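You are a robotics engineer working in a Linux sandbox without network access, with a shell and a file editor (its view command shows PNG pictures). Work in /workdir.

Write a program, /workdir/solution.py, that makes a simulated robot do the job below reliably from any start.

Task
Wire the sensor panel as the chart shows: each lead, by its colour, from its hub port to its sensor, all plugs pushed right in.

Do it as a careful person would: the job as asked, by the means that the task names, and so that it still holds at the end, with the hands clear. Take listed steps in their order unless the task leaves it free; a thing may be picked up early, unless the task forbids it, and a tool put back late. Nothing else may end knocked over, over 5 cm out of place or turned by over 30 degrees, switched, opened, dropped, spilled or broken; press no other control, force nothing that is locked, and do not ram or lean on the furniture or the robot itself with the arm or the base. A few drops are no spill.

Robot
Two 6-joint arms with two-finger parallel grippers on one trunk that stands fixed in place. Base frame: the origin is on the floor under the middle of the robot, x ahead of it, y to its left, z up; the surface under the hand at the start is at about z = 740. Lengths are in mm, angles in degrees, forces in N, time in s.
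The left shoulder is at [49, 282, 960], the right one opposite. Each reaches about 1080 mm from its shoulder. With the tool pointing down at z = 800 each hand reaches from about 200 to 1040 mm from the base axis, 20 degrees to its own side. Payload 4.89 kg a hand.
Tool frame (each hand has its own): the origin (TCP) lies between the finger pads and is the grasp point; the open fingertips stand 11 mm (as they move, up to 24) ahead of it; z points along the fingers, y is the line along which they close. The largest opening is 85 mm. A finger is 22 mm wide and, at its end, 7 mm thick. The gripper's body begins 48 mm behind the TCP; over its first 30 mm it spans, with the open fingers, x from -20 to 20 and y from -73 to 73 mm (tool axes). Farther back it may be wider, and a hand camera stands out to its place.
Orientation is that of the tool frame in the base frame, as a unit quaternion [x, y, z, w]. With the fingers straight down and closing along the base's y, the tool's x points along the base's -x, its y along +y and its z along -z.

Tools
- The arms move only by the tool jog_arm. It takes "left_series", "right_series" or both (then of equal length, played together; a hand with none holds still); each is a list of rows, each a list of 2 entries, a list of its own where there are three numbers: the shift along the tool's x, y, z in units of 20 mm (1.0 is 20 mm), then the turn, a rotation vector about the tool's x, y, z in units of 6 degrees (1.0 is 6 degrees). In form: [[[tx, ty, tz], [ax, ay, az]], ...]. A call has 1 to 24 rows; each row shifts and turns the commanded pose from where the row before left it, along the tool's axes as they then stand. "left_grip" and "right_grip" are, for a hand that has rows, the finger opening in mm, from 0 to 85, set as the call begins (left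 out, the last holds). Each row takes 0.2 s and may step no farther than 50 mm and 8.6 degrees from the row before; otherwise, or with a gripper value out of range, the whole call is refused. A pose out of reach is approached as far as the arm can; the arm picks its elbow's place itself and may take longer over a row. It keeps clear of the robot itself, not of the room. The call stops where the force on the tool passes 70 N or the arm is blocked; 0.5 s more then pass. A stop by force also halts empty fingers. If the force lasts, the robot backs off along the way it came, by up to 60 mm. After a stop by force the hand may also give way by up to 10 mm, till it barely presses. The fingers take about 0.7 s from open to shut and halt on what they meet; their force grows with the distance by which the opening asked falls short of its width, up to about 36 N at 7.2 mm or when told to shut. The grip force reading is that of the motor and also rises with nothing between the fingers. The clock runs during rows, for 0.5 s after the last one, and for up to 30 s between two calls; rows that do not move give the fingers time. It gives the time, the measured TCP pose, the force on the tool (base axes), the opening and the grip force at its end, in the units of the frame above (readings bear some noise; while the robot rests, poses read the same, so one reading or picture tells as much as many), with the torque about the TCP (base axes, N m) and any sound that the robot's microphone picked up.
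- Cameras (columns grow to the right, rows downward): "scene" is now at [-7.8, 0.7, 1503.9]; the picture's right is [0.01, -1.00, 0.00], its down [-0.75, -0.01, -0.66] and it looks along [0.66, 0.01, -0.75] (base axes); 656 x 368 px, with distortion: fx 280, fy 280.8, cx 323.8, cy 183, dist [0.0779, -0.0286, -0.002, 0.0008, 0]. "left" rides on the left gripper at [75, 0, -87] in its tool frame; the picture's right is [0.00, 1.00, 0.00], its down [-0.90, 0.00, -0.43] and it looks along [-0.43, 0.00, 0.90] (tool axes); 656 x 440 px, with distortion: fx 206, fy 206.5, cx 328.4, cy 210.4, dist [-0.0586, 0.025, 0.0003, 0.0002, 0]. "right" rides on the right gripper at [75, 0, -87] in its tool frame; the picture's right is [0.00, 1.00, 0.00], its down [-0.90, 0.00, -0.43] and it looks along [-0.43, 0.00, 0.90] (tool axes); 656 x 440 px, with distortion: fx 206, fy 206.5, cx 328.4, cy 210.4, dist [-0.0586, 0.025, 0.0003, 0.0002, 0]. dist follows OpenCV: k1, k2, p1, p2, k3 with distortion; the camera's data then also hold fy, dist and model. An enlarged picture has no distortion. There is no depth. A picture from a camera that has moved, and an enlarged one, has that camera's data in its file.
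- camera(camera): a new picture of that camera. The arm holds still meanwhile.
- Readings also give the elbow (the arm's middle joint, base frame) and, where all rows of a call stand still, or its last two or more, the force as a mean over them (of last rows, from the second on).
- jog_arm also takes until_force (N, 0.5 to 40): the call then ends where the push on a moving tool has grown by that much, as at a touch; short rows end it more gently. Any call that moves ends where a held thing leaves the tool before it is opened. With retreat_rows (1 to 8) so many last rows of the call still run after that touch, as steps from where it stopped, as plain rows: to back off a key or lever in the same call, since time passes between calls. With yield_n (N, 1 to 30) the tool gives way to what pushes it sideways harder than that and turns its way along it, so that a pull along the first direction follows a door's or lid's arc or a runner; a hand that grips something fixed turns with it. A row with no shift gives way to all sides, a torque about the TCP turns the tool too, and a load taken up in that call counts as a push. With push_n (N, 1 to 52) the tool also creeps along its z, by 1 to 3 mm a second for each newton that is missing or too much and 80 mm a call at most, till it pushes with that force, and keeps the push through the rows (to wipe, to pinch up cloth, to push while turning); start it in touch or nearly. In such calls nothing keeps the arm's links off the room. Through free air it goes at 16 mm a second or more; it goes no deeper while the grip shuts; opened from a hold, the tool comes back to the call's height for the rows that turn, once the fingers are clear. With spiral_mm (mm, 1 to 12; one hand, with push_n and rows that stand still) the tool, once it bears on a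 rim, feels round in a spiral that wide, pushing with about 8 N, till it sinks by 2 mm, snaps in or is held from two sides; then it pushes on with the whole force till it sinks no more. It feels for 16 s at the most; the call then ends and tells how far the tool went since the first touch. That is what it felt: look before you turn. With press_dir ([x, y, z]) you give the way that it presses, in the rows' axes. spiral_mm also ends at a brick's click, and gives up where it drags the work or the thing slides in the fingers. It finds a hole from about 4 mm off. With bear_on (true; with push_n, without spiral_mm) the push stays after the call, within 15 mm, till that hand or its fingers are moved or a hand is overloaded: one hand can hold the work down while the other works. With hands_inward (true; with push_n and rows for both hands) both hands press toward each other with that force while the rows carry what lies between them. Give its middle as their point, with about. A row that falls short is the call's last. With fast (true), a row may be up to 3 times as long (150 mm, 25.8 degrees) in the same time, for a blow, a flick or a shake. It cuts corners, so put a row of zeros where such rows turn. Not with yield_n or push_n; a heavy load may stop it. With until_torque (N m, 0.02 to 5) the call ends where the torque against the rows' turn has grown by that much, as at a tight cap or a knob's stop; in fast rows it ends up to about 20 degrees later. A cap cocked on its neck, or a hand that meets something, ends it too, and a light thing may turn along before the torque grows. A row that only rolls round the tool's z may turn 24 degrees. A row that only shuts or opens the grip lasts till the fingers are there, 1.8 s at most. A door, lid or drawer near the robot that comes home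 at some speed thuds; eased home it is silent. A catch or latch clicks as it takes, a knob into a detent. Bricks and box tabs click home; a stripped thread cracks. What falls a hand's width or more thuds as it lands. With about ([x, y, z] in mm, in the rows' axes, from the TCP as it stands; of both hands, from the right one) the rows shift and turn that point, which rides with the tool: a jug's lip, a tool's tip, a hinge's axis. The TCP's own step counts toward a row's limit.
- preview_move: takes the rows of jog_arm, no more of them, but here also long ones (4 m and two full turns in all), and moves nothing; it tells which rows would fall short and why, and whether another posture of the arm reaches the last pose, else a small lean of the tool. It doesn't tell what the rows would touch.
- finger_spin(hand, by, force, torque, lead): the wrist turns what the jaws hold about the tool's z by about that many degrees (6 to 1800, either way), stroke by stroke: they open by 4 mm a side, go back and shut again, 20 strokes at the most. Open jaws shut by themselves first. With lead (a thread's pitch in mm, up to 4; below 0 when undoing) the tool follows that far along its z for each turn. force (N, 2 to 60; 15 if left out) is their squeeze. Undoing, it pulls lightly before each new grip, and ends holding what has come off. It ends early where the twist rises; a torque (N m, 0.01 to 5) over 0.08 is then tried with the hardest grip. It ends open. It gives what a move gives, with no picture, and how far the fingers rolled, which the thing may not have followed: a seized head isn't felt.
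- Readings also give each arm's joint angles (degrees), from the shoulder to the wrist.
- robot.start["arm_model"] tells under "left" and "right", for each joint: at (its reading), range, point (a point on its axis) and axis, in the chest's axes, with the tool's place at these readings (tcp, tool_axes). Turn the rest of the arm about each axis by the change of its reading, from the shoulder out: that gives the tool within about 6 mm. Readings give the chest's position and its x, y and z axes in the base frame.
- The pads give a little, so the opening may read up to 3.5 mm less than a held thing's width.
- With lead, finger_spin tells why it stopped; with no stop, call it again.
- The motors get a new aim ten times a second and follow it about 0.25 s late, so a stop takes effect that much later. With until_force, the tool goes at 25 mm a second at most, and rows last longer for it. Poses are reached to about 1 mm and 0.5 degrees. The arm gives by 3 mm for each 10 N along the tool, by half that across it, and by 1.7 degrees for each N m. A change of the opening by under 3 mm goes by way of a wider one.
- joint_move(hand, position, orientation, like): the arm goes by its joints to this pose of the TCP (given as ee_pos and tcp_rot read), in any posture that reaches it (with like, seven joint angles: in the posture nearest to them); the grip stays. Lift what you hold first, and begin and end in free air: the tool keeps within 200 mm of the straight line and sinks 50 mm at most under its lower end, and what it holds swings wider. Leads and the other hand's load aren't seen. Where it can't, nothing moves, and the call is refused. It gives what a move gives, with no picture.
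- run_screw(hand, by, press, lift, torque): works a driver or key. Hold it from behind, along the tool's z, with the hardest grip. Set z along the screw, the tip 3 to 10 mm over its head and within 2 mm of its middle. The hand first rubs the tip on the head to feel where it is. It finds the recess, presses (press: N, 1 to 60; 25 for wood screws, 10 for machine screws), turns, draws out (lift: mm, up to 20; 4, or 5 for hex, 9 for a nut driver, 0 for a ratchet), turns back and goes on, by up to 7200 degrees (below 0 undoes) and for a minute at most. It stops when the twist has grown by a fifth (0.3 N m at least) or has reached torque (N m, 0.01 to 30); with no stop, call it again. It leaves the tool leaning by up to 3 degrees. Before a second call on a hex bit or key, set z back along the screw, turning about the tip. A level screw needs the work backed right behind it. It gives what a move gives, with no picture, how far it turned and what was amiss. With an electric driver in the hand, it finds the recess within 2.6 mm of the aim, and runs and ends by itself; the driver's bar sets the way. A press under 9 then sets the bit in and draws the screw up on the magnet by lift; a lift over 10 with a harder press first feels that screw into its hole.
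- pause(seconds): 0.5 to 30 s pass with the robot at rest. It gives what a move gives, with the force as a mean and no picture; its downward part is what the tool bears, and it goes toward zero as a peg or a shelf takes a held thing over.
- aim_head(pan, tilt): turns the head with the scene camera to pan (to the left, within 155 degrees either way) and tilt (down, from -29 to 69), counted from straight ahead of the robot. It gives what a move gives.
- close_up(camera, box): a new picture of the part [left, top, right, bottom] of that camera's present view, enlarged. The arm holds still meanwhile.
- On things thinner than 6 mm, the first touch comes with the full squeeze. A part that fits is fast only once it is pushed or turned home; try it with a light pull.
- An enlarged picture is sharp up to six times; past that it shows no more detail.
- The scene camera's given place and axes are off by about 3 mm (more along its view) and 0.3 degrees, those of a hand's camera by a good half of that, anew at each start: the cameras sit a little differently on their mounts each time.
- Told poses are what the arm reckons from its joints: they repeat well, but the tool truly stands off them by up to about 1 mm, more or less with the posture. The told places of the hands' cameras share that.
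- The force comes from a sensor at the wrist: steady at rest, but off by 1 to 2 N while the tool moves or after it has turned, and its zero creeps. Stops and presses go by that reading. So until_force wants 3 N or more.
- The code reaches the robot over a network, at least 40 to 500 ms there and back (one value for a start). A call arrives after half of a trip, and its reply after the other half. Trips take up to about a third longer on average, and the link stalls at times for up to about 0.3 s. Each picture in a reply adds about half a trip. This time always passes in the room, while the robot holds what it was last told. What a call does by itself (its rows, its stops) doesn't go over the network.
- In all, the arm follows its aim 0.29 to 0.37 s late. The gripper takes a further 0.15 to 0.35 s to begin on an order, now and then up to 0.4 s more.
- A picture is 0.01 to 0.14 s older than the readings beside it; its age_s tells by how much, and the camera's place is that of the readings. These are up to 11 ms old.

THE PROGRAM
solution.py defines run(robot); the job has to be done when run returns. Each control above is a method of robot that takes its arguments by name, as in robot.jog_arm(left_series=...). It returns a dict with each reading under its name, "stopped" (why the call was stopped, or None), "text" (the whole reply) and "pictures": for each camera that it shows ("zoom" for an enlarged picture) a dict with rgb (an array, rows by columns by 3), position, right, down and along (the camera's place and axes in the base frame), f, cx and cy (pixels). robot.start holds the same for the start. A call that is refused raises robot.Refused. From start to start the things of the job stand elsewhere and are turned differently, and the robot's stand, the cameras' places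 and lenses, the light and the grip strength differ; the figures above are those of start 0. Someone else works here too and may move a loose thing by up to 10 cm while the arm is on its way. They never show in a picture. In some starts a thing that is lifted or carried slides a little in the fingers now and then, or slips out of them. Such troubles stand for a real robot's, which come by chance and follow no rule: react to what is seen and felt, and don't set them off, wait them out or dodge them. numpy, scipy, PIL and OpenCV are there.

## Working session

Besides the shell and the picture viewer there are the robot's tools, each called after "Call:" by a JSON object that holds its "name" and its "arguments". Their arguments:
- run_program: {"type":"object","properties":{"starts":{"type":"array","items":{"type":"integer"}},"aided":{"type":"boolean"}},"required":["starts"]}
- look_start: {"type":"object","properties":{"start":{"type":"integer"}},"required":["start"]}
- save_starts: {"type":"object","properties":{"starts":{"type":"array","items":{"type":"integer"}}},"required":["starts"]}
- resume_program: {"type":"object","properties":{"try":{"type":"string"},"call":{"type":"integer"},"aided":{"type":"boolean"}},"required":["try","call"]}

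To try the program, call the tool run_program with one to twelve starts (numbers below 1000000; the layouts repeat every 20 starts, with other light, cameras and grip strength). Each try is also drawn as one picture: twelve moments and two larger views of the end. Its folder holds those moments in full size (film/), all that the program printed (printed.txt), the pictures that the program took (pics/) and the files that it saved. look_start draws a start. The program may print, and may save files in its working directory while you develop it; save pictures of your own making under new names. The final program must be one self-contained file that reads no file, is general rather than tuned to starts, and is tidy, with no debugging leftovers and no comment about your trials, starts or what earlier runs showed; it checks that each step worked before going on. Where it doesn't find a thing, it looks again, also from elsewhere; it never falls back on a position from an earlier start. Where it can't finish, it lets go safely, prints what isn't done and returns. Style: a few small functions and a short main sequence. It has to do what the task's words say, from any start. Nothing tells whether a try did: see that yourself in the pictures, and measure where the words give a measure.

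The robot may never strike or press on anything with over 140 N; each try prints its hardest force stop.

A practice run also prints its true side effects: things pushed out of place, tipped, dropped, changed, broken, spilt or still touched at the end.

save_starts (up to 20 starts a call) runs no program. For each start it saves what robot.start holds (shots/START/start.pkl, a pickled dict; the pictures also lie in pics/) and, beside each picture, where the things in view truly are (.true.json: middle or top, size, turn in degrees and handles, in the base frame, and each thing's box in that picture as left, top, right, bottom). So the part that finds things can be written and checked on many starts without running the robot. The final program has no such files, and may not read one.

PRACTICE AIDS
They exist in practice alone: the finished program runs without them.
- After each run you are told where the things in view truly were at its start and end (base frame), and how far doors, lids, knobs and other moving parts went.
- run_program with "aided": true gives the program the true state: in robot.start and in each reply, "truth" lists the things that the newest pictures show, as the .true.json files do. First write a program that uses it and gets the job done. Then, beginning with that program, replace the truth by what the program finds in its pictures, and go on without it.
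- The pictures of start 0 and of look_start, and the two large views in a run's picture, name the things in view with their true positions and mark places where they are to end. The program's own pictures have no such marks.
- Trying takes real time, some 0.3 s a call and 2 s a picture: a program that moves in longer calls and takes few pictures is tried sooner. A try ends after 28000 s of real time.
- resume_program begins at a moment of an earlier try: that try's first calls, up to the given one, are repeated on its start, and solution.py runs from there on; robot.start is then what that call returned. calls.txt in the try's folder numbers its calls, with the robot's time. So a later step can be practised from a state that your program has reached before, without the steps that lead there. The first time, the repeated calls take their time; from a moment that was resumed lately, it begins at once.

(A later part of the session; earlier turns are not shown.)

```bash
cd /workdir && wc -l src/*.py && cat src/a_base.py src/b_rig.py
```

```text
  140 src/a_base.py
   91 src/b_rig.py
  120 src/c_panel.py
  108 src/d_plug.py
  428 src/e_job.py
  887 total
"""Wire the sensor panel as its chart shows.

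One hand picks a lead up by a plug, the other hand takes the plug that then hangs from it,
and the right hand plugs in at the sensor, the left one at the hub.
Lengths are in mm, angles in degrees, forces in N.
"""
import contextlib
import itertools
from collections import namedtuple

import cv2
import numpy as np
from scipy.optimize import least_squares
from scipy.spatial import ConvexHull
from scipy.spatial.transform import Rotation

UP = np.array([0.0, 0.0, 1.0])
SIDE = {"left": 1, "right": -1}
OTHER = {"left": "right", "right": "left"}

# The panel in its own frame (x away from the robot): seven hub ports, then seven sensors.
JACKS = np.array([[x, pitch * (3 - i), 0.0] for x, pitch in ((-48, 34), (48, 45)) for i in range(7)])
JACK_HEIGHT = 30.6
NOMINAL_TABLE = 740.0

# Lead colours as hue, hue tolerance and least chroma in CIE Lab. White has no hue.
HUES = {"red": (36, 14, 22), "orange": (62, 10, 40), "yellow": (92, 11, 42),
        "green": (143, 28, 16), "blue": (272, 24, 18), "purple": (318, 20, 20)}
COLOURS = [*HUES, "white"]
WOOD = (80, 20, 14)

# A plug in its own frame: the origin is the middle of its square body, z runs along the pin.
PLUG_WIDTH = 11.0
PIN_TIP = np.array([0.0, 0.0, 27.0])

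Pose = namedtuple("Pose", "p R")


class Trouble(Exception):
    """A step did not work out."""


# ---------------------------------------------------------------- geometry

def turn(*vector):
    return Rotation.from_rotvec(vector, degrees=True).as_matrix()


def wrapped(angle):
    return (angle + 180) % 360 - 180


def heading(azimuth):
    return turn(0, 0, azimuth)[:, 0]


def azimuth_of(vector):
    return np.degrees(np.arctan2(vector[1], vector[0])) % 360


def attitude(azimuth, lean=0.0):
    """Fingers down, the camera on the side given by azimuth, the hand leaning to that side."""
    return turn(0, 0, azimuth) @ turn(180, 0, 0) @ turn(0, -lean, 0)


def placed(pose, points):
    return pose.p + np.asarray(points) @ pose.R.T


def compose(a, b):
    return Pose(placed(a, b.p), a.R @ b.R)


def inverse(a):
    return Pose(-a.R.T @ a.p, a.R.T)


def nudged(pose, change):
    """The pose after a shift (change[:3]) and a turn (change[3:]) in its own axes."""
    return compose(pose, Pose(np.asarray(change[:3], float), turn(*change[3:])))


def block(middle, half):
    return middle + np.array(list(itertools.product((-1, 1), repeat=3))) * half


# ---------------------------------------------------------------- pictures

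class View:
    """A picture, brightened if it is dark, with its camera's pose (x right, y down, z along) and lens."""

    def __init__(self, picture):
        brightest = np.percentile(picture["rgb"].max(2), 95)
        self.rgb = cv2.convertScaleAbs(picture["rgb"], alpha=190 / np.clip(brightest, 10, 190))
        axes = np.stack([picture[name] for name in ("right", "down", "along")], axis=1)
        self.pose = Pose(np.array(picture["position"], float), axes)
        self.focal = np.array([picture["f"], picture.get("fy", picture["f"])])
        self.middle = np.array([picture["cx"], picture["cy"]])
        self.radial = picture.get("dist", (0, 0))[:2]

    def project(self, points, pose=None):
        pose = pose or self.pose
        local = (np.asarray(points) - pose.p) @ pose.R
        flat = local[..., :2] / np.maximum(local[..., 2:], 1.0)
        r2 = np.minimum((flat ** 2).sum(-1, keepdims=True), 4.0)
        return flat * (1 + self.radial[0] * r2 + self.radial[1] * r2 ** 2) * self.focal + self.middle

    def scale(self, point):
        """Pixels to the millimetre at that point."""
        return self.focal[0] / ((point - self.pose.p) @ self.pose.R[:, 2])

    def sample(self, image, points):
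        """What an image of this view's size shows at those points."""
        pixels = self.project(np.array(points, ndmin=3)).astype(np.float32)
        return cv2.remap(image, pixels, None, cv2.INTER_LINEAR)

    def plan(self, middle, half, scale=1, axes=np.eye(3)):
        """The level square round middle, seen from above: rows run along x, columns along y."""
        steps = np.arange(-round(half * scale), round(half * scale) + 1) / scale
        x, y = np.meshgrid(steps, steps, indexing="ij")
        return self.sample(self.rgb, placed(Pose(middle, axes), np.stack([x, y, 0 * x], -1)))


def disc(diameter):
    size = 2 * int(diameter / 2) + 1
    return cv2.getStructuringElement(cv2.MORPH_ELLIPSE, (size, size))


def pixel_values(image, pixels):
    return cv2.remap(image, pixels.astype(np.float32), None, cv2.INTER_LINEAR, borderMode=cv2.BORDER_REPLICATE)


def colour_mask(rgb, colour, slack=0):
    lab = cv2.cvtColor(cv2.GaussianBlur(rgb.astype(np.float32) / 255, (0, 0), 0.7), cv2.COLOR_RGB2Lab)
    light, chroma = lab[..., 0], np.hypot(lab[..., 1], lab[..., 2])
    if colour == "white":
        return ((chroma < 10 + 0.1 * light + slack) & (light > 42 - 4 * slack)).astype(np.uint8)
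    hue, tolerance, least = WOOD if colour == "wood" else HUES[colour]
    off = wrapped(np.degrees(np.arctan2(lab[..., 2], lab[..., 1])) - hue)
    return ((np.abs(off) < tolerance) & (chroma > least - slack)).astype(np.uint8)


# ---------------------------------------------------------------- the robot

def rows_between(start, goal, count):
    """Equal rows for jog_arm that lead straight from one pose to another."""
    spin = Rotation.from_matrix(start.R.T @ goal.R).as_rotvec(degrees=True) / count
    shift = start.R.T @ (goal.p - start.p) / count
    return [[(turn(*-spin * i) @ shift / 20).tolist(), (spin / 6).tolist()] for i in range(count)]


def gap(a, b):
    """The distance and the angle between two poses."""
    return np.linalg.norm(a.p - b.p), np.degrees(Rotation.from_matrix(a.R.T @ b.R).magnitude())


class Rig:
    """The robot with its latest readings and what is known of its cameras."""

    def __init__(self, robot):
        self.robot, self.reading, self.heard = robot, dict(robot.start), ""
        self.lens = {name: self.picture(name) for name in ("scene", *SIDE)}
        self.mount = {hand: compose(inverse(self.pose(hand)), self.lens[hand].pose) for hand in SIDE}
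        self.mount_error = dict.fromkeys(self.lens, np.zeros(6))

    def call(self, control, **arguments):
        try:
            self.reading.update(getattr(self.robot, control)(**arguments))
        except self.robot.Refused as refusal:
            raise Trouble(f"{control} was refused: {refusal}") from refusal
        self.heard += "".join(line for line in self.reading["text"].splitlines() if "heard" in line)
        return self.reading

    def pose(self, hand):
        return Pose(np.array(self.reading[hand + "_ee_pos"], float),
                    Rotation.from_quat(self.reading[hand + "_tcp_rot"]).as_matrix())

    def width(self, hand):
        return self.reading[hand + "_gripper_width"]

    def wrist_turn(self, hand, azimuth):
        """The turn toward an azimuth that the wrist's range allows, for a hand that points down."""
        joint = self.reading[hand + "_joint angles"][-1]
        wanted = joint + SIDE[hand] * (azimuth - azimuth_of(self.pose(hand).R[:, 0]))
        return SIDE[hand] * (np.clip(wrapped(wanted), -165, 165) - joint)

    def jog(self, goals, step=40, still=0, **options):
        """Straight moves of one hand or both. Gives the reason if the robot stopped them."""
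        gaps = np.array([gap(self.pose(hand), goal) for hand, goal in goals.items()])
        count = int((gaps / [step, min(8, step / 3)]).max()) + 1
        series = {hand: rows_between(self.pose(hand), goal, count) + [[[0, 0, 0], [0, 0, 0]]] * still
                  for hand, goal in goals.items()}
        for first in range(0, count + still, 24):
            rows = {hand + "_series": series[hand][first:first + 24] for hand in goals}
            if self.call("jog_arm", **rows, **options)["stopped"]:
                break
        return self.reading["stopped"]

    def move(self, step=40, within=3.0, gently=False, **goals):
        """Moves through free air, repeated till each hand is within that distance of its goal."""
        for _ in range(3):
            stopped = self.jog(goals, step, **({"until_force": 12} if gently else {}))
            gaps = np.array([gap(self.pose(hand), goal) for hand, goal in goals.items()])
            if stopped or (gaps.max(0) < [within, 1.5]).all():
                break
        if stopped or (gaps.max(0) > [3.0, 2.0]).any():
            raise Trouble(stopped or "a hand cannot get where it is to go")

    def grip(self, hand, opening):
        if abs(self.width(hand) - opening) < 1:
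            return
        self.jog({hand: self.pose(hand)}, still=1, **{hand + "_grip": opening})

    def picture(self, camera):
        return View(self.call("camera", camera=camera)["pictures"][camera])

    def aim_head(self, pan, tilt):
        self.call("aim_head", pan=pan, tilt=tilt)
        self.lens["scene"] = self.picture("scene")

    def look(self, camera, points):
        """An enlarged view of those points."""
        lens = self.lens[camera]
        pose = compose(self.pose(camera), self.mount[camera]) if camera in SIDE else lens.pose
        pixels = np.clip(lens.project(points, pose), 0, lens.rgb.shape[1::-1])
        if np.ptp(pixels, axis=0).min() < 8:
            raise Trouble(f"the place is out of the {camera} camera's view")
        box = [int(edge) for edge in (*pixels.min(0), *pixels.max(0))]
        view = View(self.call("close_up", camera=camera, box=box)["pictures"]["zoom"])
        view.pose = nudged(view.pose, self.mount_error[camera])
        return view
```

```bash
cd /workdir && cat src/c_panel.py src/d_plug.py
```

```text
# ---------------------------------------------------------------- the panel

def ring_edge(radius, scale, width):
    """A filter for a circular edge that is brighter outside than inside."""
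    steps = np.arange(-round(8 * scale), round(8 * scale) + 1) / scale
    off = np.hypot(*np.meshgrid(steps, steps)) - radius
    kernel = off * np.exp(-0.5 * (off / width) ** 2)
    kernel /= np.where(kernel > 0, kernel[kernel > 0].sum(), -kernel[kernel < 0].sum())
    return kernel.astype(np.float32)


def jack_likeness(plan, scale, on_hub):
    """How much each spot looks like a gold ring round a hole, on black or on white."""
    width = max(0.35, 0.8 / scale)
    red, _, blue = cv2.split(np.log(plan.astype(np.float32) + 15))
    rim = ring_edge(6.0, scale, width)
    outer = cv2.filter2D(red, -1, -rim) if on_hub else cv2.filter2D(blue, -1, rim)
    inner = cv2.filter2D(red, -1, ring_edge(2.0, scale, width))
    return outer + inner


def search_panel(view, middle, half):
    """The panel's pose in a view, found by its pattern of jacks."""
    plan = view.plan(middle, half)
    maps = [np.clip(jack_likeness(plan, 1, on_hub), -0.4, 0.4) for on_hub in (True, False)]
    maps = [np.pad(cv2.dilate(m, disc(3)), 160) for m in maps]
    size, best = len(plan), (-np.inf, None)
    for yaw in np.arange(-40, 40.1, 1.0):
        corners = np.round(JACKS @ turn(0, 0, yaw).T).astype(int) + 160
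        score = sum(maps[k // 7][i:i + size, j:j + size] for k, (i, j, _) in enumerate(corners)) / 14
        i, j = np.unravel_index(score.argmax(), score.shape)
        if score[i, j] > best[0]:
            best = score[i, j], Pose(middle + [i - half, j - half, 0], turn(0, 0, yaw))
    return best[1]


def portrait_of(view, panel):
    return view.plan(panel.p, 165, axes=panel.R)[65:-65]


def follow_panel(view, panel, portrait, reach=120):
    """The panel's pose near a former one, found by its portrait, and how well that matches (up to 1)."""
    fits = []
    for yaw in range(-30, 31):
        turned = nudged(panel, [0, 0, 0, 0, 0, yaw])
        plan = view.plan(turned.p, 165 + reach, axes=turned.R)[65:-65]
        _, match, _, (j, i) = cv2.minMaxLoc(cv2.matchTemplate(plan, portrait, cv2.TM_CCOEFF_NORMED))
        fits.append((nudged(turned, [i - reach, j - reach, 0, 0, 0, 0]), match))
    return max(fits, key=lambda fit: fit[1])


def spot_jack(view, guess, on_hub, reach):
    """The middle of the jack within reach of a guess, and how clearly it shows."""
    scale = 8
    likeness = jack_likeness(view.plan(guess, reach + 8, scale), scale, on_hub)
    likeness = likeness[8 * scale:-8 * scale, 8 * scale:-8 * scale]
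    i, j = np.unravel_index(likeness.argmax(), likeness.shape)
    return guess + [i / scale - reach, j / scale - reach, 0], likeness[i, j]


def fit_panel(views, panel):
    """The panel's pose and the error of the camera's mount, from several views of the jacks."""
    def residuals(x, sightings):
        jacks = placed(nudged(panel, [*x[6:9], 0, 0, x[9]]), JACKS)
        errors = [view.project(jacks[k], nudged(view.pose, x[:6])) - pixel for view, k, pixel in sightings]
        return np.concatenate([*errors, x[:3] * 0.2, x[3:6] * 2])

    x = np.zeros(10)
    for reach in (8, 2):
        jacks, sightings = placed(nudged(panel, [*x[6:9], 0, 0, x[9]]), JACKS), []
        for view, k in itertools.product(views, range(14)):
            point, clarity = spot_jack(view, jacks[k], k < 7, reach + 2)
            if clarity > 0.8:
                sightings.append((view, k, view.project(point)))
        x = least_squares(residuals, x, args=(sightings,), loss="soft_l1", f_scale=0.5).x
    if (np.abs(residuals(x, sightings)[:-6]).reshape(-1, 2).max(1) < 1.5).sum() < 6 * len(views):
        raise Trouble("the jacks do not show clearly")
    return nudged(panel, [*x[6:9], 0, 0, x[9]]), x[:6]


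# ---------------------------------------------------------------- the chart

# The chart's dots in its own plane: seven at the hub ports, then seven at the sensors.
CHART_DOTS = np.array([[pitch * (i - 3), y, 0.0] for y, pitch in ((0, 42.0), (-147, 55.5)) for i in range(7)])
CHART_SPACE = block([290, 0, 120], [150, 290, 160])      # it stands in here, in the panel's frame


def line_ends(view, colour, board):
    """The pixels of the lower and the upper dot of the chart's line of that colour."""
    mask = colour_mask(view.rgb, colour) & board
    depth = cv2.distanceTransform(mask, cv2.DIST_L2, 5)
    count, _, stats, middles = cv2.connectedComponentsWithStats((depth > 0.75 * depth.max()).astype(np.uint8))
    if count < 3:
        raise Trouble(f"the chart shows no {colour} line")
    rows = middles[1:, 1]
    return middles[1 + rows.argmax()], middles[1 + rows.argmin()]


def decode_chart(view):
    """For each colour, the indices in JACKS of its hub port and of its sensor."""
    paper = colour_mask(view.rgb, "white")
    outlines = cv2.findContours(paper, cv2.RETR_EXTERNAL, cv2.CHAIN_APPROX_NONE)[0]
    board = cv2.drawContours(np.zeros_like(paper), [max(outlines, key=cv2.contourArea)], 0, 1, -1)
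    ends = np.array([line_ends(view, colour, board) for colour in HUES])
    ranks = ends[..., 0].argsort(0).argsort(0)
    rays = (ends.reshape(-1, 2) - view.middle) / view.focal

    # The white line, which does not stand out, takes the pair of dots that the others leave.
    fits = []
    for white in itertools.product(range(7), repeat=2):
        dots = np.vstack([ranks + (ranks >= white), white]) + [0, 7]
        error = cv2.solvePnPGeneric(CHART_DOTS[dots[:-1].ravel()], rays, np.eye(3), None,
                                    flags=cv2.SOLVEPNP_IPPE)[3].min()
        fits.append((error / np.ptp(rays[:, 0]), dots.tolist()))
    (error, dots), (runner_up, _) = sorted(fits)[:2]
    if error > 0.6 * runner_up:
        raise Trouble("the chart does not show clearly")
    return dict(zip(COLOURS, dots))



# ---------------------------------------------------------------- plugs

def ring(radius, z):
    return [[*radius * heading(angle)[:2], z] for angle in range(0, 360, 30)]


def rounded_block(half, radius):
    ways = np.array([way for way in itertools.product((-1, 0, 1), repeat=3) if any(way)], float)
    ways /= np.linalg.norm(ways, axis=1, keepdims=True)
    return (block(0, np.subtract(half, radius))[:, None] + radius * ways).reshape(-1, 3)


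# The convex parts of a plug: its body, the strain relief and the pin.
PLUG_PARTS = [rounded_block([5.4, 5.4, 13], 2.2), np.array(ring(3.8, -13) + ring(2.7, -22)),
              np.array(ring(1.75, 12) + ring(1.75, 25) + ring(0.9, 27))]
PLUG_CORE = np.array([[0.0, y, z] for z in (-9, -3, 3, 9) for y in (-3, 0, 3)])
LEAST_MATCH = 0.42


def outline(view, plug):
    """Points on a plug's outline in a view (in the plug's frame), and the outline's normals (pixels for 1 mm)."""
    hulls = [ConvexHull(view.project(placed(plug, part)), qhull_options="QJ") for part in PLUG_PARTS]
    scale, points, normals = view.scale(plug.p), [], []
    for part, hull in zip(PLUG_PARTS, hulls):
        for (a, b), side in zip(hull.simplices, hull.equations):
            count = round(np.linalg.norm(hull.points[a] - hull.points[b]) / scale)
            points += [part[a] + (i + 0.5) / count * (part[b] - part[a]) for i in range(count)]
            normals += [side[:2] * scale] * count
    outside = view.project(placed(plug, points)) + 0.4 * np.array(normals)
    free = np.all([(outside @ hull.equations[:, :2].T + hull.equations[:, 2]).max(1) > 0 for hull in hulls], axis=0)
    return np.array(points)[free], np.array(normals)[free]


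def edge_strength(tones, pixels, normals):
    """From 0 to 1, how clearly the picture changes along these normals rather than across them."""
    across, along = (np.linalg.norm(pixel_values(tones, pixels + way) - pixel_values(tones, pixels - way), axis=-1)
                     for way in (normals, normals[..., ::-1] * [-1, 1]))
    return across / (across + 2 * along + 0.03)


def fit_plug(view, colour, guess, leeway):
    """The pose in which a plug best matches the edges and the colour in a view, and how well (up to 1).

    leeway tells by how much the guess may be off along and about each of its axes.
    Poses are drawn at random, each round more closely about the best of the round before.
    """
    logs = np.log(cv2.GaussianBlur(view.rgb.astype(np.float32), (0, 0), 1.0) + 20)
    tones = logs - 0.6 * logs.mean(2, keepdims=True)       # shadows count for less than colours
    mask = colour_mask(view.rgb, colour, slack=7).astype(np.float32)
    random, best = np.random.default_rng(0), np.zeros((1, 6))
    for spread in [spread for spread in (40, 12, 6, 4, 2.5, 1.5, 1, 0.5, 0.25) if spread < 2 * max(leeway)]:
        count = int(800 + 700 * spread)
        spreads = np.minimum(leeway, np.repeat([spread, 2 * spread], 3)) * random.uniform(0.3, 1.3, (count, 1))
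        trials = np.vstack([best, random.choice(best, count) + random.normal(0, spreads)])
        axes = guess.R @ Rotation.from_rotvec(trials[:, 3:], degrees=True).as_matrix()
        points, normals = outline(view, nudged(guess, best[0]))
        pixels = view.project(placed(guess, trials[:, None, :3]) + np.vstack([points, PLUG_CORE]) @ axes.swapaxes(1, 2))
        edges = edge_strength(tones, pixels[:, :len(points)], normals * np.clip(spread / 3, 0.4, 1.2))
        match = edges.mean(1) + 0.3 * (pixel_values(mask, pixels[:, len(points):]).mean(1) - 1)
        order = np.argsort(0.008 * ((trials / leeway) ** 2).sum(1) - match)
        best = trials[order[:count // 100 + 20]]
    return nudged(guess, best.mean(0)), match[order[0]]


def lying(middle, azimuth):
    """A plug on a level surface, its x axis up."""
    return Pose(middle, turn(0, 0, azimuth) @ turn(0, 90, 0) @ turn(0, 0, 180))


def plug_filter(azimuth):
    """A filter for a lying plug: the body is filled, a cable leaves at the back, the sides and the front are free."""
    x, y = np.mgrid[-32:33, -32:33]
    along, aside, _ = np.einsum("ij,i...->j...", turn(0, 0, azimuth), [x, y, 0 * x])
    zones = ((1.0, -13, 13, 0, 5.5), (-0.8, -13, 13, 8, 13), (-0.5, 17, 28, 0, 6), (0.3, -28, -15, 0, 2.5))
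    masks = [(back < along) & (along < front) & (inner <= abs(aside)) & (abs(aside) < outer)
             for _, back, front, inner, outer in zones]
    return sum(zone[0] * mask / mask.sum() for zone, mask in zip(zones, masks)).astype(np.float32)


def clutter(view, plug, near, far, back=-14, front=8):
    """The share of the table that is not bare, from near to far on both sides of a lying plug."""
    points = [[[-3, side * y, z] for side in (-1, 1) for y in np.arange(near, far)] for z in range(back, front)]
    rgb = view.sample(view.rgb, placed(plug, points))
    return 1 - (colour_mask(rgb, "wood") & ~colour_mask(rgb, "yellow") & ~colour_mask(rgb, "orange")).mean()


def lying_plugs(view, colour, middle, half):
    """What looks like a plug of that colour in the level square round middle, the likeliest first."""
    mask = cv2.GaussianBlur(colour_mask(view.plan(middle, half), colour).astype(np.float32), (0, 0), 1.5)
    scores = np.array([cv2.filter2D(mask, -1, plug_filter(azimuth)) for azimuth in range(0, 360, 6)])
    best = scores.max(0)
    peaks = np.argwhere((best > 0.75) & (best == cv2.dilate(best, disc(31))))
    plugs = [(best[i, j], lying(middle + [i - half, j - half, 0], 6 * scores[:, i, j].argmax())) for i, j in peaks]
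    plugs = [(score - clutter(view, plug, 11, 24), plug) for score, plug in plugs]
    return [plug for score, plug in sorted(plugs, key=lambda entry: -entry[0]) if score > 0.65]


def crossing(views, plugs):
    """A plug's pose where the lines of sight to its ends cross, given its pose in each of the views."""
    ends = []
    for end in (-PIN_TIP, PIN_TIP):
        rays = [placed(plug, end) - view.pose.p for view, plug in zip(views, plugs)]
        across = [np.eye(3) - np.outer(ray, ray) / (ray @ ray) for ray in rays]
        ends.append(np.linalg.solve(sum(across), sum(a @ view.pose.p for a, view in zip(across, views))))
    tilt = Rotation.align_vectors(ends[1] - ends[0], plugs[-1].R[:, 2])[0]
    return Pose(np.mean(ends, axis=0), tilt.as_matrix() @ plugs[-1].R)
```

```bash
cd /workdir && cat src/e_job.py; cat dev/build.sh; cat dev/hooks.py
```

```text
# ---------------------------------------------------------------- the job

# For plugging in, a plug is held at this angle to the fingers, so that its cable passes by the gripper's body.
LEAN = 42.0
DEEP_GRASP = Pose(np.array([0.0, 0.0, 19.0]), turn(0, LEAN, 0))
# With these the fingertips just clear the table. The steep one needs less room, but is no good for plugging in.
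TABLE_GRASP = Pose(np.array([-5.5, 0.0, 23.7]), turn(0, LEAN, 0))
STEEP_GRASP = Pose(np.array([0.0, 0.0, 19.7]), turn(0, 90, 0))

# Places in the tool frame.
IN_SIGHT = np.array([-75.0, 0.0, 130.0])                                # the hand's camera sees it well
BULK = np.array([[100, 0, -90], [0, 0, -60], [0, 0, -150], [0, 0, -242]])    # camera, knuckles, body, wrist

SHOULDER = {"left": np.array([49, 282, 960]), "right": np.array([49, -282, 960])}
EASY_STRETCH = 820.0                       # from shoulder to wrist
WRIST_ROOM = 440.0                         # how far right of the panel the wall lets the wrist go
PLUGGING_AZIMUTH = {"left": 170, "right": 240}
APART = np.array([-80.0, 110.0, 0.0])      # from the right hand's plug to the left hand's, while both carry
ACROSS_CORNERS = 12.4                      # a wider grip has a plug by its edges, and is unsteady
TWIST = 10.0                               # between a lead's two plugs when it hangs
ATTEMPTS = 10                              # for each lead


def holding(point, azimuth, lean=LEAN, grasp=DEEP_GRASP):
    """The tool's pose that puts the middle of a held plug at that point."""
    axes = attitude(azimuth, lean)
    return Pose(point - axes @ grasp.p, axes)


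def raised(pose, height):
    return Pose(pose.p + height * UP, pose.R)


def pitch_of(axes):
    """The angle about y from z to the z of these axes."""
    return np.degrees(np.arctan2(axes[0, 2], axes[2, 2]))


def between_fingers(tool, plug):
    """A plug's pose in the tool frame once the fingers have centred it."""
    seen = compose(inverse(tool), plug)
    return Pose(seen.p * [1, 0, 1], turn(0, pitch_of(seen.R), 0))


def plugging_hand(jack):
    return "left" if jack < 7 else "right"


class Job:
    def __init__(self, robot):
        self.rig = Rig(robot)
        self.middle = np.array([660.0, 0.0, NOMINAL_TABLE])     # of the panel, on the table
        self.panel = {}       # its pose as each camera reckons it
        self.portrait = None  # its look from the head
        self.chart = {}
        self.held = {}        # for each hand that holds a plug, the plug's pose in the tool frame
        self.filled = set()   # the jacks that have their plugs
        self.tried = []       # where the wrist has been to pick a plug up

    # ---- looking round

    def park(self, *hands):
        self.rig.move(**{hand: Pose(np.array([480, self.middle[1] + 370 * SIDE[hand], 1100]), attitude(180))
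                         for hand in hands})

    def survey(self):
        """Finds the panel and reads the chart, if need be with the head turned another way."""
        rig = self.rig
        for pan, tilt in ((0, 48), (10, 40), (-10, 56), (0, 34)):
            try:
                self.park(*SIDE)
                rig.aim_head(pan, tilt)
                middle = self.middle + JACK_HEIGHT * UP
                view = rig.look("scene", block(middle, [200, 320, 0]))
                self.panel["scene"] = search_panel(view, middle, 330)
                self.portrait = portrait_of(view, self.panel["scene"])
                for hand in SIDE:
                    self.measure_panel(hand)
                self.chart = decode_chart(rig.look("scene", placed(self.panel["scene"], CHART_SPACE)))
                return
            except Trouble as trouble:
                print(f"Looking round: {trouble}")
        raise Trouble("the panel or its chart is not to be seen")

    def measure_panel(self, hand):
        """A hand looks at the jacks from four sides, which also tells how its camera is mounted."""
        rig, rough, side, views = self.rig, self.panel["scene"], SIDE[hand], []
        rig.mount_error[hand] = np.zeros(6)
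        for y, z, azimuth, lean in ((110, 130, -50, 0), (-70, 150, 50, 0), (0, 130, 0, -20), (0, 90, 0, 25)):
            rig.move(**{hand: Pose(placed(rough, [0, y * side, z]), attitude(180 + azimuth * side, lean))})
            views.append(rig.look(hand, placed(rough, JACKS * 1.15)))
        rig.move(**{hand: Pose(rig.pose(hand).p + 150 * UP, attitude(180))})
        self.panel[hand], rig.mount_error[hand] = fit_panel(views, rough)
        self.middle = self.panel[hand].p - JACK_HEIGHT * UP
        self.park(hand)

    def check_panel(self):
        """Follows the panel if it has been moved, and strikes off the jacks that show their holes again."""
        before = self.panel["scene"]
        now, match = follow_panel(self.rig.look("scene", block(before.p, [200, 280, 0])), before, self.portrait)
        if match > 0.6 and np.greater(gap(now, before), [3, 1.5]).any():
            self.panel = {name: compose(compose(now, inverse(before)), pose) for name, pose in self.panel.items()}
            self.middle = self.panel["left"].p - JACK_HEIGHT * UP
        jacks = placed(self.panel["scene"], JACKS)
        view = self.rig.look("scene", placed(self.panel["scene"], JACKS * 1.25))
        self.filled = {index for index in self.filled if spot_jack(view, jacks[index], index < 7, 4)[1] < 0.9}

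    def plugged(self, colour):
        return [index for index in self.chart[colour] if index in self.filled]

    def beside_panel(self, points):
        """Points in the panel's frame."""
        return placed(inverse(self.panel["left"]), points)

    # ---- finding plugs

    def nearer_hand(self, plug):
        return "left" if self.beside_panel(plug.p)[1] > 0 else "right"

    def reach_cost(self, plug, grasp):
        """How awkward it is to take a lying plug with that grasp."""
        bulk = placed(compose(plug, inverse(grasp)), BULK)
        x, y, _ = self.beside_panel(bulk).T
        over_panel, at_chart = (abs(x) < 110) & (abs(y) < 165), (x > 250) & (abs(y) < 240)
        cramped = (over_panel | at_chart).any() or bulk[-1, 1] < self.middle[1] - WRIST_ROOM
        stretch = np.linalg.norm(bulk[-1] - SHOULDER[self.nearer_hand(plug)])
        tries = sum(np.linalg.norm(bulk[-1] - place) < 30 for place in self.tried)
        return max(stretch - EASY_STRETCH, 0) / 8 + 20 * cramped + 4 * tries + 5 * (grasp is STEEP_GRASP)

    def candidates(self, camera, colour, middle):
        """The ways to pick up a plug of that colour that a camera sees round middle, as (cost, plug, grasp)."""
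        found = []
        seen = lying_plugs(self.rig.look(camera, block(middle, [250, 210, 0])), colour, middle, 280)
        for rough in [plug for plug in seen if (abs(self.beside_panel(plug.p)[:2]) > [115, 175]).any()][:4]:
            view = self.rig.look(camera, block(rough.p, [40, 40, 10]))
            ways = [nudged(rough, [0, 0, 0, flip, 0, 0]) for flip in (0, 180)]
            plug, match = max((fit_plug(view, colour, way, [0.1, 2, 4, 8, 1, 0.1]) for way in ways), key=lambda fit: fit[1])
            # A plug that lies before or behind the panel would catch on it if the lead were lifted by the other one.
            outward = min(abs(self.beside_panel(plug.p)[1]), 200)
            cost = plug.R[0, 2] + 20 * clutter(view, plug, 8, 20) + 0.06 * outward - 15 * match
            if match > LEAST_MATCH:
                found += [(cost + self.reach_cost(plug, grasp), plug, grasp) for grasp in (TABLE_GRASP, STEEP_GRASP)]
        return found

    def find(self, colour):
        """The plug of that colour that is best to pick up, and the grasp. If the head sees none, the hands look."""
        sides = {hand: self.middle + [20, 340 * side, PLUG_WIDTH / 2] for hand, side in SIDE.items()}
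        found = [entry for middle in sides.values() for entry in self.candidates("scene", colour, middle)]
        for hand, middle in sides.items():
            if not found:
                self.rig.move(**{hand: Pose(middle + [-20, -20 * SIDE[hand], 260], attitude(180))})
                found = self.candidates(hand, colour, middle)
                self.park(hand)
        if not found:
            raise Trouble("its plugs are not to be seen")
        return min(found, key=lambda entry: entry[0])[1:]

    def sight(self, hand, colour, guess, leeway, least=LEAST_MATCH):
        """A view of a plug from the hand's camera, and the plug's pose in it."""
        view = self.rig.look(hand, placed(guess, block(0, np.add([8, 12, 30], 2.2 * np.array(leeway[:3])))))
        plug, match = fit_plug(view, colour, guess, leeway)
        if match < least:
            raise Trouble("the plug is not where it was")
        return view, plug

    def locate_hanging(self, hand, colour, point, azimuth):
        """Measures from two directions the pose of the plug that hangs near a point."""
        plug, views, plugs = Pose(point, attitude(azimuth)), [], []
        for lean in (20, 48):
            axes = attitude(azimuth, lean)
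            self.rig.move(**{hand: Pose(plug.p - axes @ IN_SIGHT, axes)})
            self.rig.grip(hand, 85)
            view, plug = self.sight(hand, colour, plug, [25, 25, 15, 18, 18, 1])
            views, plugs = views + [view], plugs + [plug]
        plug = crossing(views, plugs)
        return crossing(views, [fit_plug(view, colour, plug, [3, 3, 3, 3, 6, 1])[0] for view in views])

    # ---- taking hold

    def take(self, hand, colour, plug, axes, grasp, opening):
        """Closes in on a plug from along the x of these axes, looking on the way, and grips it."""
        rig = self.rig
        axes = axes @ turn(0, np.clip(pitch_of(axes.T @ plug.R), -10, 10), 0)
        for distance in (35, 0, 0, 0):
            aim = Pose(plug.p + distance * axes[:, 0], axes)
            rig.move(step=15, within=0.6, gently=not distance, **{hand: compose(aim, inverse(grasp))})
            rig.grip(hand, opening)
            plug = self.sight(hand, colour, plug, [0.5, 3, 2, 3, 0.5, 0.5])[1]
            if np.linalg.norm(plug.p - aim.p) < 2.5:
                break
        self.close_on(hand, between_fingers(rig.pose(hand), plug))

    def close_on(self, hand, hold):
        self.held[hand] = hold
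        self.rig.grip(hand, 0)
        if not self.grips_plug(hand):
            raise Trouble("the fingers missed the plug")

    def grips_plug(self, hand):
        return hand in self.held and abs(self.rig.width(hand) - PLUG_WIDTH) < 3

    def check_hold(self, hand, colour):
        """Measures anew how the plug sits in the fingers."""
        tool = self.rig.pose(hand)
        plug = self.sight(hand, colour, compose(tool, self.held[hand]), [1, 0.5, 3, 1, 3, 1], least=0)[1]
        self.held[hand] = between_fingers(tool, plug)
        if not self.grips_plug(hand):
            raise Trouble("the plug has slipped")

    def pick(self, colour):
        """Lifts the lead off the table by one plug."""
        rig, (plug, grasp) = self.rig, self.find(colour)
        hand = self.nearer_hand(plug)
        self.tried.append(placed(compose(plug, inverse(grasp)), BULK[-1]))
        above = np.array([min(plug.p[0], 800), plug.p[1], self.middle[2] + 220])
        rig.move(**{hand: Pose(above, attitude(180))})
        swing = rig.wrist_turn(hand, azimuth_of(plug.R[:, 2]))
        rig.move(**{hand: Pose(above, attitude(180 + swing / 2))})
        rig.move(**{hand: compose(lying(plug.p + 80 * UP, 180 + swing), inverse(grasp))})
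        rig.grip(hand, 85)
        view, plug = self.sight(hand, colour, plug, [2, 10, 10, 10, 6, 1])
        plug = raised(plug, max(self.middle[2] + PLUG_WIDTH / 2 - plug.p[2], 0))
        if clutter(view, plug, 7.5, 19, -9, 2) > 0.02:
            grasp = nudged(grasp, [-2.6, 0, 0, 0, 0, 0])        # the fingertips stay above a cable beside the plug
        azimuth = 180 + swing + np.clip(wrapped(azimuth_of(plug.R[:, 2]) - 180 - swing), -8, 8)
        self.take(hand, colour, plug, lying(plug.p, azimuth).R, grasp, 22)

        # The cable may run under the panel's edge, so it is drawn aside before it goes up.
        aside = SIDE[hand] * self.panel[hand].R[:, 1] * max(260 - abs(self.beside_panel(plug.p)[1]), 0)
        tool = rig.pose(hand)
        for shift in (35 * UP, aside + 55 * UP):
            rig.move(step=15, **{hand: Pose(tool.p + shift, tool.R)})
        rig.move(step=25, **{hand: holding(plug.p + aside + [-130 * plug.R[0, 2], 0, 290], 180 + swing / 2, -15)})

    def site(self, hand):
        """Where the free plug is to hang from this hand: over the table, on the hand's own side."""
        return self.middle + [-30, 300 * SIDE[hand], 64]

    def dangle(self, hand, azimuth):
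        """Holds the lead so that its free plug hangs at the site."""
        drop = 221 + 0.75 * (pitch_of(self.held[hand].R) - LEAN)
        point = self.site(hand) + 63 * heading(azimuth) + drop * UP
        self.rig.move(step=25, **{hand: holding(point, azimuth, -15, self.held[hand])})

    def take_other_end(self, colour):
        """The empty hand takes the plug that hangs from the other."""
        rig, (holder,) = self.rig, self.held
        taker, side = OTHER[holder], SIDE[holder]
        azimuth = 180 + 45 * side
        self.dangle(holder, azimuth - 90 * side + TWIST)
        self.check_panel()
        # A plug that hangs askew is turned so that the closing fingers will set it straight.
        for angle in (90, 180):
            self.dangle(holder, azimuth - angle * side + TWIST)
            self.check_hold(holder, colour)
            rig.move(**{taker: holding(self.site(holder) + 150 * heading(azimuth) + 190 * UP, azimuth, 30)})
            rig.call("pause", seconds=4)
            plug = self.locate_hanging(taker, colour, self.site(holder), azimuth)
            if abs(pitch_of(attitude(azimuth).T @ plug.R)) < 16:
                break
        self.take(taker, colour, plug, attitude(azimuth), DEEP_GRASP, 36)
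        if rig.width(taker) > ACROSS_CORNERS:
            rig.grip(taker, 60)
            rig.call("pause", seconds=3)
            self.take(taker, colour, nudged(plug, [0, 0, 0, 0, 0, 45 * side]), attitude(180), DEEP_GRASP, 36)
        middle = self.middle + [-30, 230 * side, 220]
        rig.move(step=25, left=holding(middle + APART / 2, 145, 30), right=holding(middle - APART / 2, 230, 20))

    # ---- plugging in

    def jack(self, index):
        return placed(self.panel[plugging_hand(index)], JACKS[index])

    def over(self, hand, point, height):
        """The tool's pose that holds its plug upright, with the tip that far over a point."""
        upright = Pose(point + (PIN_TIP[2] + height) * UP, attitude(PLUGGING_AZIMUTH[hand]))
        return compose(upright, inverse(self.held[hand]))

    def carry(self, sensor):
        """Both hands bring the lead over the sensor."""
        for hand, hold in self.held.items():
            if not 26 < pitch_of(hold.R) < 52:
                del self.held[hand]
                raise Trouble("a plug has to be taken anew")
        for right, left in ((170, 190), (45, 130)):
            self.rig.move(step=25, right=self.over("right", self.jack(sensor), right),
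                          left=holding(self.jack(sensor) + APART + left * UP, 150))

    def plug_in(self, colour, index):
        """Pushes a held plug into a jack till it snaps home, and lets go of it."""
        rig, hand, jack = self.rig, plugging_hand(index), self.jack(index)
        rig.move(step=25, **{hand: self.over(hand, jack, 45)})
        for _ in range(2):
            rig.move(step=15, **{hand: self.over(hand, jack, 18)})
            self.check_hold(hand, colour)
            seen, clarity = spot_jack(rig.look(hand, block(jack + 8 * UP, 20)), jack, index < 7, 6)
            hole = seen if clarity > 0.5 else jack
            rig.move(step=10, within=0.5, **{hand: self.over(hand, hole, 2.5)})
            rig.heard = ""
            rig.jog({hand: rig.pose(hand)}, still=1, push_n=18, spiral_mm=5, press_dir=self.held[hand].R[:, 2].tolist())
            tip = placed(compose(rig.pose(hand), self.held[hand]), PIN_TIP)
            if "snap" in rig.heard and tip[2] < hole[2] - 8:
                self.filled.add(index)
                return self.let_go(hand)
            rig.jog({hand: raised(rig.pose(hand), 25)}, step=10)
        del self.held[hand]
        raise Trouble("the plug does not go in")

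    def let_go(self, hand):
        """Opens the fingers, draws them back, and takes the hand out of the way."""
        rig = self.rig
        rig.grip(hand, max(rig.width(hand), 20))
        self.held.pop(hand, None)
        rig.jog({hand: nudged(rig.pose(hand), [0, 0, -60, 0, 0, 0])}, step=15)
        self.rise(hand, 250)
        joint = rig.reading[hand + "_joint angles"][-1]
        if abs(joint) > 120:
            rig.jog({hand: nudged(rig.pose(hand), [0, 0, 0, 0, 0, SIDE[hand] * joint / 2])})
        self.park(hand)

    def rise(self, hand, height):
        """Straight up to that height over the table, or as far as the arm can."""
        tool = self.rig.pose(hand)
        self.rig.jog({hand: raised(tool, max(self.middle[2] + height - tool.p[2], 0))}, step=30)

    # ---- when something goes wrong

    def come_free(self, hand):
        """Lets go where the cable may have got round a finger: opened wide, the hand slips out of it."""
        rig = self.rig
        rig.grip(hand, max(rig.width(hand), 20))
        self.rise(hand, 85)
        rig.grip(hand, 85)
        rig.jog({hand: nudged(rig.pose(hand), [0, 0, -60, 0, 0, 0])}, step=15)
        self.let_go(hand)

    def unplug(self, index):
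        """Takes a lead up again by its one plugged end."""
        rig, hand = self.rig, plugging_hand(index)
        seated = holding(self.jack(index) + 14 * UP, PLUGGING_AZIMUTH[hand])
        rig.move(**{hand: raised(nudged(seated, [0, 0, -60, 0, 0, 0]), 170)})
        rig.grip(hand, 24)
        for back in (60, 0):
            rig.move(step=15, within=1, gently=not back, **{hand: nudged(seated, [0, 0, -back, 0, 0, 0])})
        self.close_on(hand, DEEP_GRASP)
        self.filled.remove(index)
        rig.jog({hand: raised(seated, 30)}, step=5)
        self.lift_clear(hand)

    def lift_clear(self, hand):
        """Raises the lead off the panel by the one plug that is held, and takes it to that hand's side."""
        self.rise(hand, 400)
        self.rig.move(step=25, **{hand: Pose(self.site(hand) + 330 * UP, attitude(180 - 45 * SIDE[hand]))})

    def lay_down(self, hand):
        """Lays the lead back on the table, stretched out."""
        site = self.site(hand) * [1, 1, 0] + self.middle[2] * UP
        for x, height, lean in ((90, 300, -15), (40, 190, -30), (-70, 70, -48), (-90, 14, -48)):
            self.rig.move(step=20, **{hand: holding(site + [x, 0, height], 180, lean, TABLE_GRASP)})
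        self.come_free(hand)

    def recover(self, colour, start_over):
        """Clears away the hands that have lost their plugs. To start over, lets go of the whole lead."""
        self.rig.call("pause", seconds=2)
        for hand in SIDE:
            if not self.grips_plug(hand) or start_over and (len(self.held) == 2 or self.plugged(colour)):
                self.come_free(hand)
        if len(self.held) == 1 and not self.plugged(colour):
            (hand,) = self.held
            self.lift_clear(hand)
            if start_over:
                self.lay_down(hand)

    # ---- one lead

    def advance(self, colour):
        """Takes the next step from wherever the lead is now."""
        port, sensor = self.chart[colour]
        if not self.held:
            self.check_panel()
        plugged = self.plugged(colour)
        if plugged and self.held:
            self.plug_in(colour, port)
        elif plugged:
            self.unplug(plugged[0])
        elif not self.held:
            self.pick(colour)
        elif len(self.held) == 1:
            self.take_other_end(colour)
        else:
            self.carry(sensor)
            self.plug_in(colour, sensor)

    def wire(self, colour):
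        for attempt in range(ATTEMPTS):
            try:
                if attempt:
                    self.recover(colour, start_over=attempt % 4 == 0)
                while len(self.plugged(colour)) < 2:
                    self.advance(colour)
                return
            except Trouble as trouble:
                print(f"The {colour} lead: {trouble}")
        self.recover(colour, start_over=True)

    def unwired(self):
        """The colours whose leads are not in at both ends, by their sensors from left to right."""
        self.check_panel()
        colours = sorted(self.chart, key=lambda colour: self.chart[colour][1])
        return [colour for colour in colours if len(self.plugged(colour)) < 2]


def run(robot):
    job = Job(robot)
    try:
        job.survey()
        for _ in range(2):
            for colour in job.unwired():
                job.wire(colour)
        left = job.unwired()
        print("Not wired: " + ", ".join(left) if left else "All seven leads are plugged in.")
    except Trouble as trouble:
        print(f"Stopped with {len(job.filled)} of 14 plugs in: {trouble}")
        for hand in SIDE:
            with contextlib.suppress(Trouble):
                job.come_free(hand)
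#!/bin/bash
# usage: build.sh [final]
cd /workdir
if [ "$1" = final ]; then cat src/[a-y]_*.py > solution.py; else cat src/[a-y]_*.py dev/hooks.py $@ > solution.py; fi
python3 -m py_compile solution.py && wc -l solution.py


# ================================================================ development hooks
import pickle, traceback, time
np.set_printoptions(precision=1, suppress=True, linewidth=200)
STATE = {"n": 0, "rig": None, "fit": 0}
LOG = open("log.txt", "w")
def note(*a):
    print(f"[{STATE['rig'].reading['clock']:.0f}s c{STATE.get('calls')} p{STATE['n']}]" if STATE["rig"] else "", *a, file=LOG, flush=True)
_call, _look, _fit = Rig.call, Rig.look, fit_plug
def call(self, control, **a):
    STATE["rig"] = self
    r = _call(self, control, **a)
    STATE["calls"] = STATE.get("calls", 0) + 1
    extra = [l for l in r["text"].split("\n") if l and not l.startswith(("left_", "right_", "clock", "chest", "head", "left joints", "right joints", "picture"))]
    if control in ("jog_arm", "pause") and (extra or r["stopped"]): note("  ", " | ".join(extra).replace("; the commanded pose is now the measured one", ""))
    return r
def truth_plugs(r, colour):
    T = r.get("truth") or []
    T = T["things"] if isinstance(T, dict) else T
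    return [t for t in T if t["name"] == colour + " sensor plug"]
def look(self, camera, points):
    v = _look(self, camera, points)
    STATE["n"] += 1
    v.name = f"v{STATE['n']:03d}_{camera}"
    v.truth = {"truth": self.reading.get("truth")}
    v.tool = tuple(self.pose(camera)) if camera in SIDE else None
    cv2.imwrite(v.name + ".png", v.rgb[..., ::-1])
    pickle.dump(dict(pose=tuple(v.pose), focal=v.focal, middle=v.middle, truth=v.truth, tool=v.tool), open(v.name + ".pkl", "wb"))
    return v
def fit_plug(v, colour, guess, leeway):
    plug, q = _fit(v, colour, guess, leeway)
    if v.tool is None or getattr(v, "done", 0): return plug, q
    v.done = 1
    views = [v]
    im = v.rgb.copy()
    for part in PLUG_PARTS:
        h = cv2.convexHull(v.project(placed(plug, part)).astype(np.float32))
        cv2.polylines(im, [(h * 16).astype(np.int32)], True, (0, 255, 255), 1, cv2.LINE_AA, 4)
    cv2.imwrite("f" + v.name[1:] + ".jpg", im[..., ::-1])
    pickle.dump(dict(views=[w.name for w in views], colour=colour, guess=tuple(guess), leeway=leeway, plug=tuple(plug)), open("f" + v.name[1:] + ".pkl", "wb"))
    T = truth_plugs(v.truth, colour)
    c = placed(plug, [0, 0, 2.5])
    tr = ""
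    if T:
        t = min(T, key=lambda t: np.linalg.norm(t["centre"] - c))
        tr = f"err {c - t['centre']} true tilt {t.get('tilt')} yaw {t.get('yaw', 0) % 90}"
    loc = compose(inverse(Pose(*v.tool)), plug) if v.tool else plug
    note("fit", v.name, colour, f"q{q:.2f}", "at", plug.p, "moved", compose(inverse(guess), plug).p, f"tilt {np.degrees(np.arccos(-plug.R[2, 2])):.1f} yaw {azimuth_of(plug.R[:, 1]) % 90:.0f}", "tool", loc.p, f"phi {np.degrees(np.arctan2(loc.R[0, 2], loc.R[2, 2])):.1f}", tr)
    return plug, q
Rig.call, Rig.look = call, look
def traced(name):
    f = getattr(Job, name)
    def g(self, *a, **k):
        STATE["job"] = self
        note(">", name, *[x for x in a if isinstance(x, (str, int))], *k.values())
        return f(self, *a, **k)
    setattr(Job, name, g)
for _n in "survey wire pick take_other_end carry plug_in let_go come_free unplug lift_clear lay_down recover".split(): traced(_n)
def after(owner, name, h):
    f = owner[name] if isinstance(owner, dict) else getattr(owner, name)
    def g(*a, **k):
        r = f(*a, **k)
        h(r, *a, **k)
        return r
    owner.__setitem__(name, g) if isinstance(owner, dict) else setattr(owner, name, g)
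after(Job, "candidates", lambda r, job, *a: [note("cand", r[i][1].p, round(azimuth_of(r[i][1].R[:, 2])), "cost %.1f %.1f" % (r[i][0], r[i + 1][0])) for i in range(0, len(r), 2)])
after(Job, "locate_hanging", lambda r, job, hand, colour, point, az: note("located", r.p - point, r.R[:, 2], "pitch", round(pitch_of(attitude(az).T @ r.R))))
after(globals(), "follow_panel", lambda r, v, before, *a: (r[1] < 0.75 or gap(r[0], before)[0] > 3) and note("panel", np.array(gap(r[0], before)), round(r[1], 2)))
after(globals(), "spot_jack", lambda r, v, jack, hub, reach: (reach == 6 or reach == 4 and v.tool is None and r[1] > 0.75) and note("jack", r[0] - jack, round(r[1], 2)))
after(Rig, "grip", lambda r, rig, hand, opening: opening == 0 and note("width", rig.width(hand), rig.reading[hand + "_grip_force"]))
def tip_note(r, rig, goals, *a, **k):
    if "spiral_mm" in k:
        job, (hand,) = STATE["job"], goals
        tip = placed(compose(rig.pose(hand), job.held[hand]), PIN_TIP)
        note("tip", min((tip - job.jack(i) for i in range(14)), key=np.linalg.norm), np.array(rig.reading[hand + "_contact_force"]), rig.heard)
after(Rig, "jog", tip_note)
_init = Trouble.__init__
def trouble_init(self, *a):
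    _init(self, *a); note("TROUBLE", *a)
Trouble.__init__ = trouble_init
_run = run
def run(robot):
    try:
        _run(robot)
    except Exception:
        note(traceback.format_exc())
        print("EXC", traceback.format_exc().split("\n")[-2])
    note("end", round(time.process_time()), "s cpu")
```

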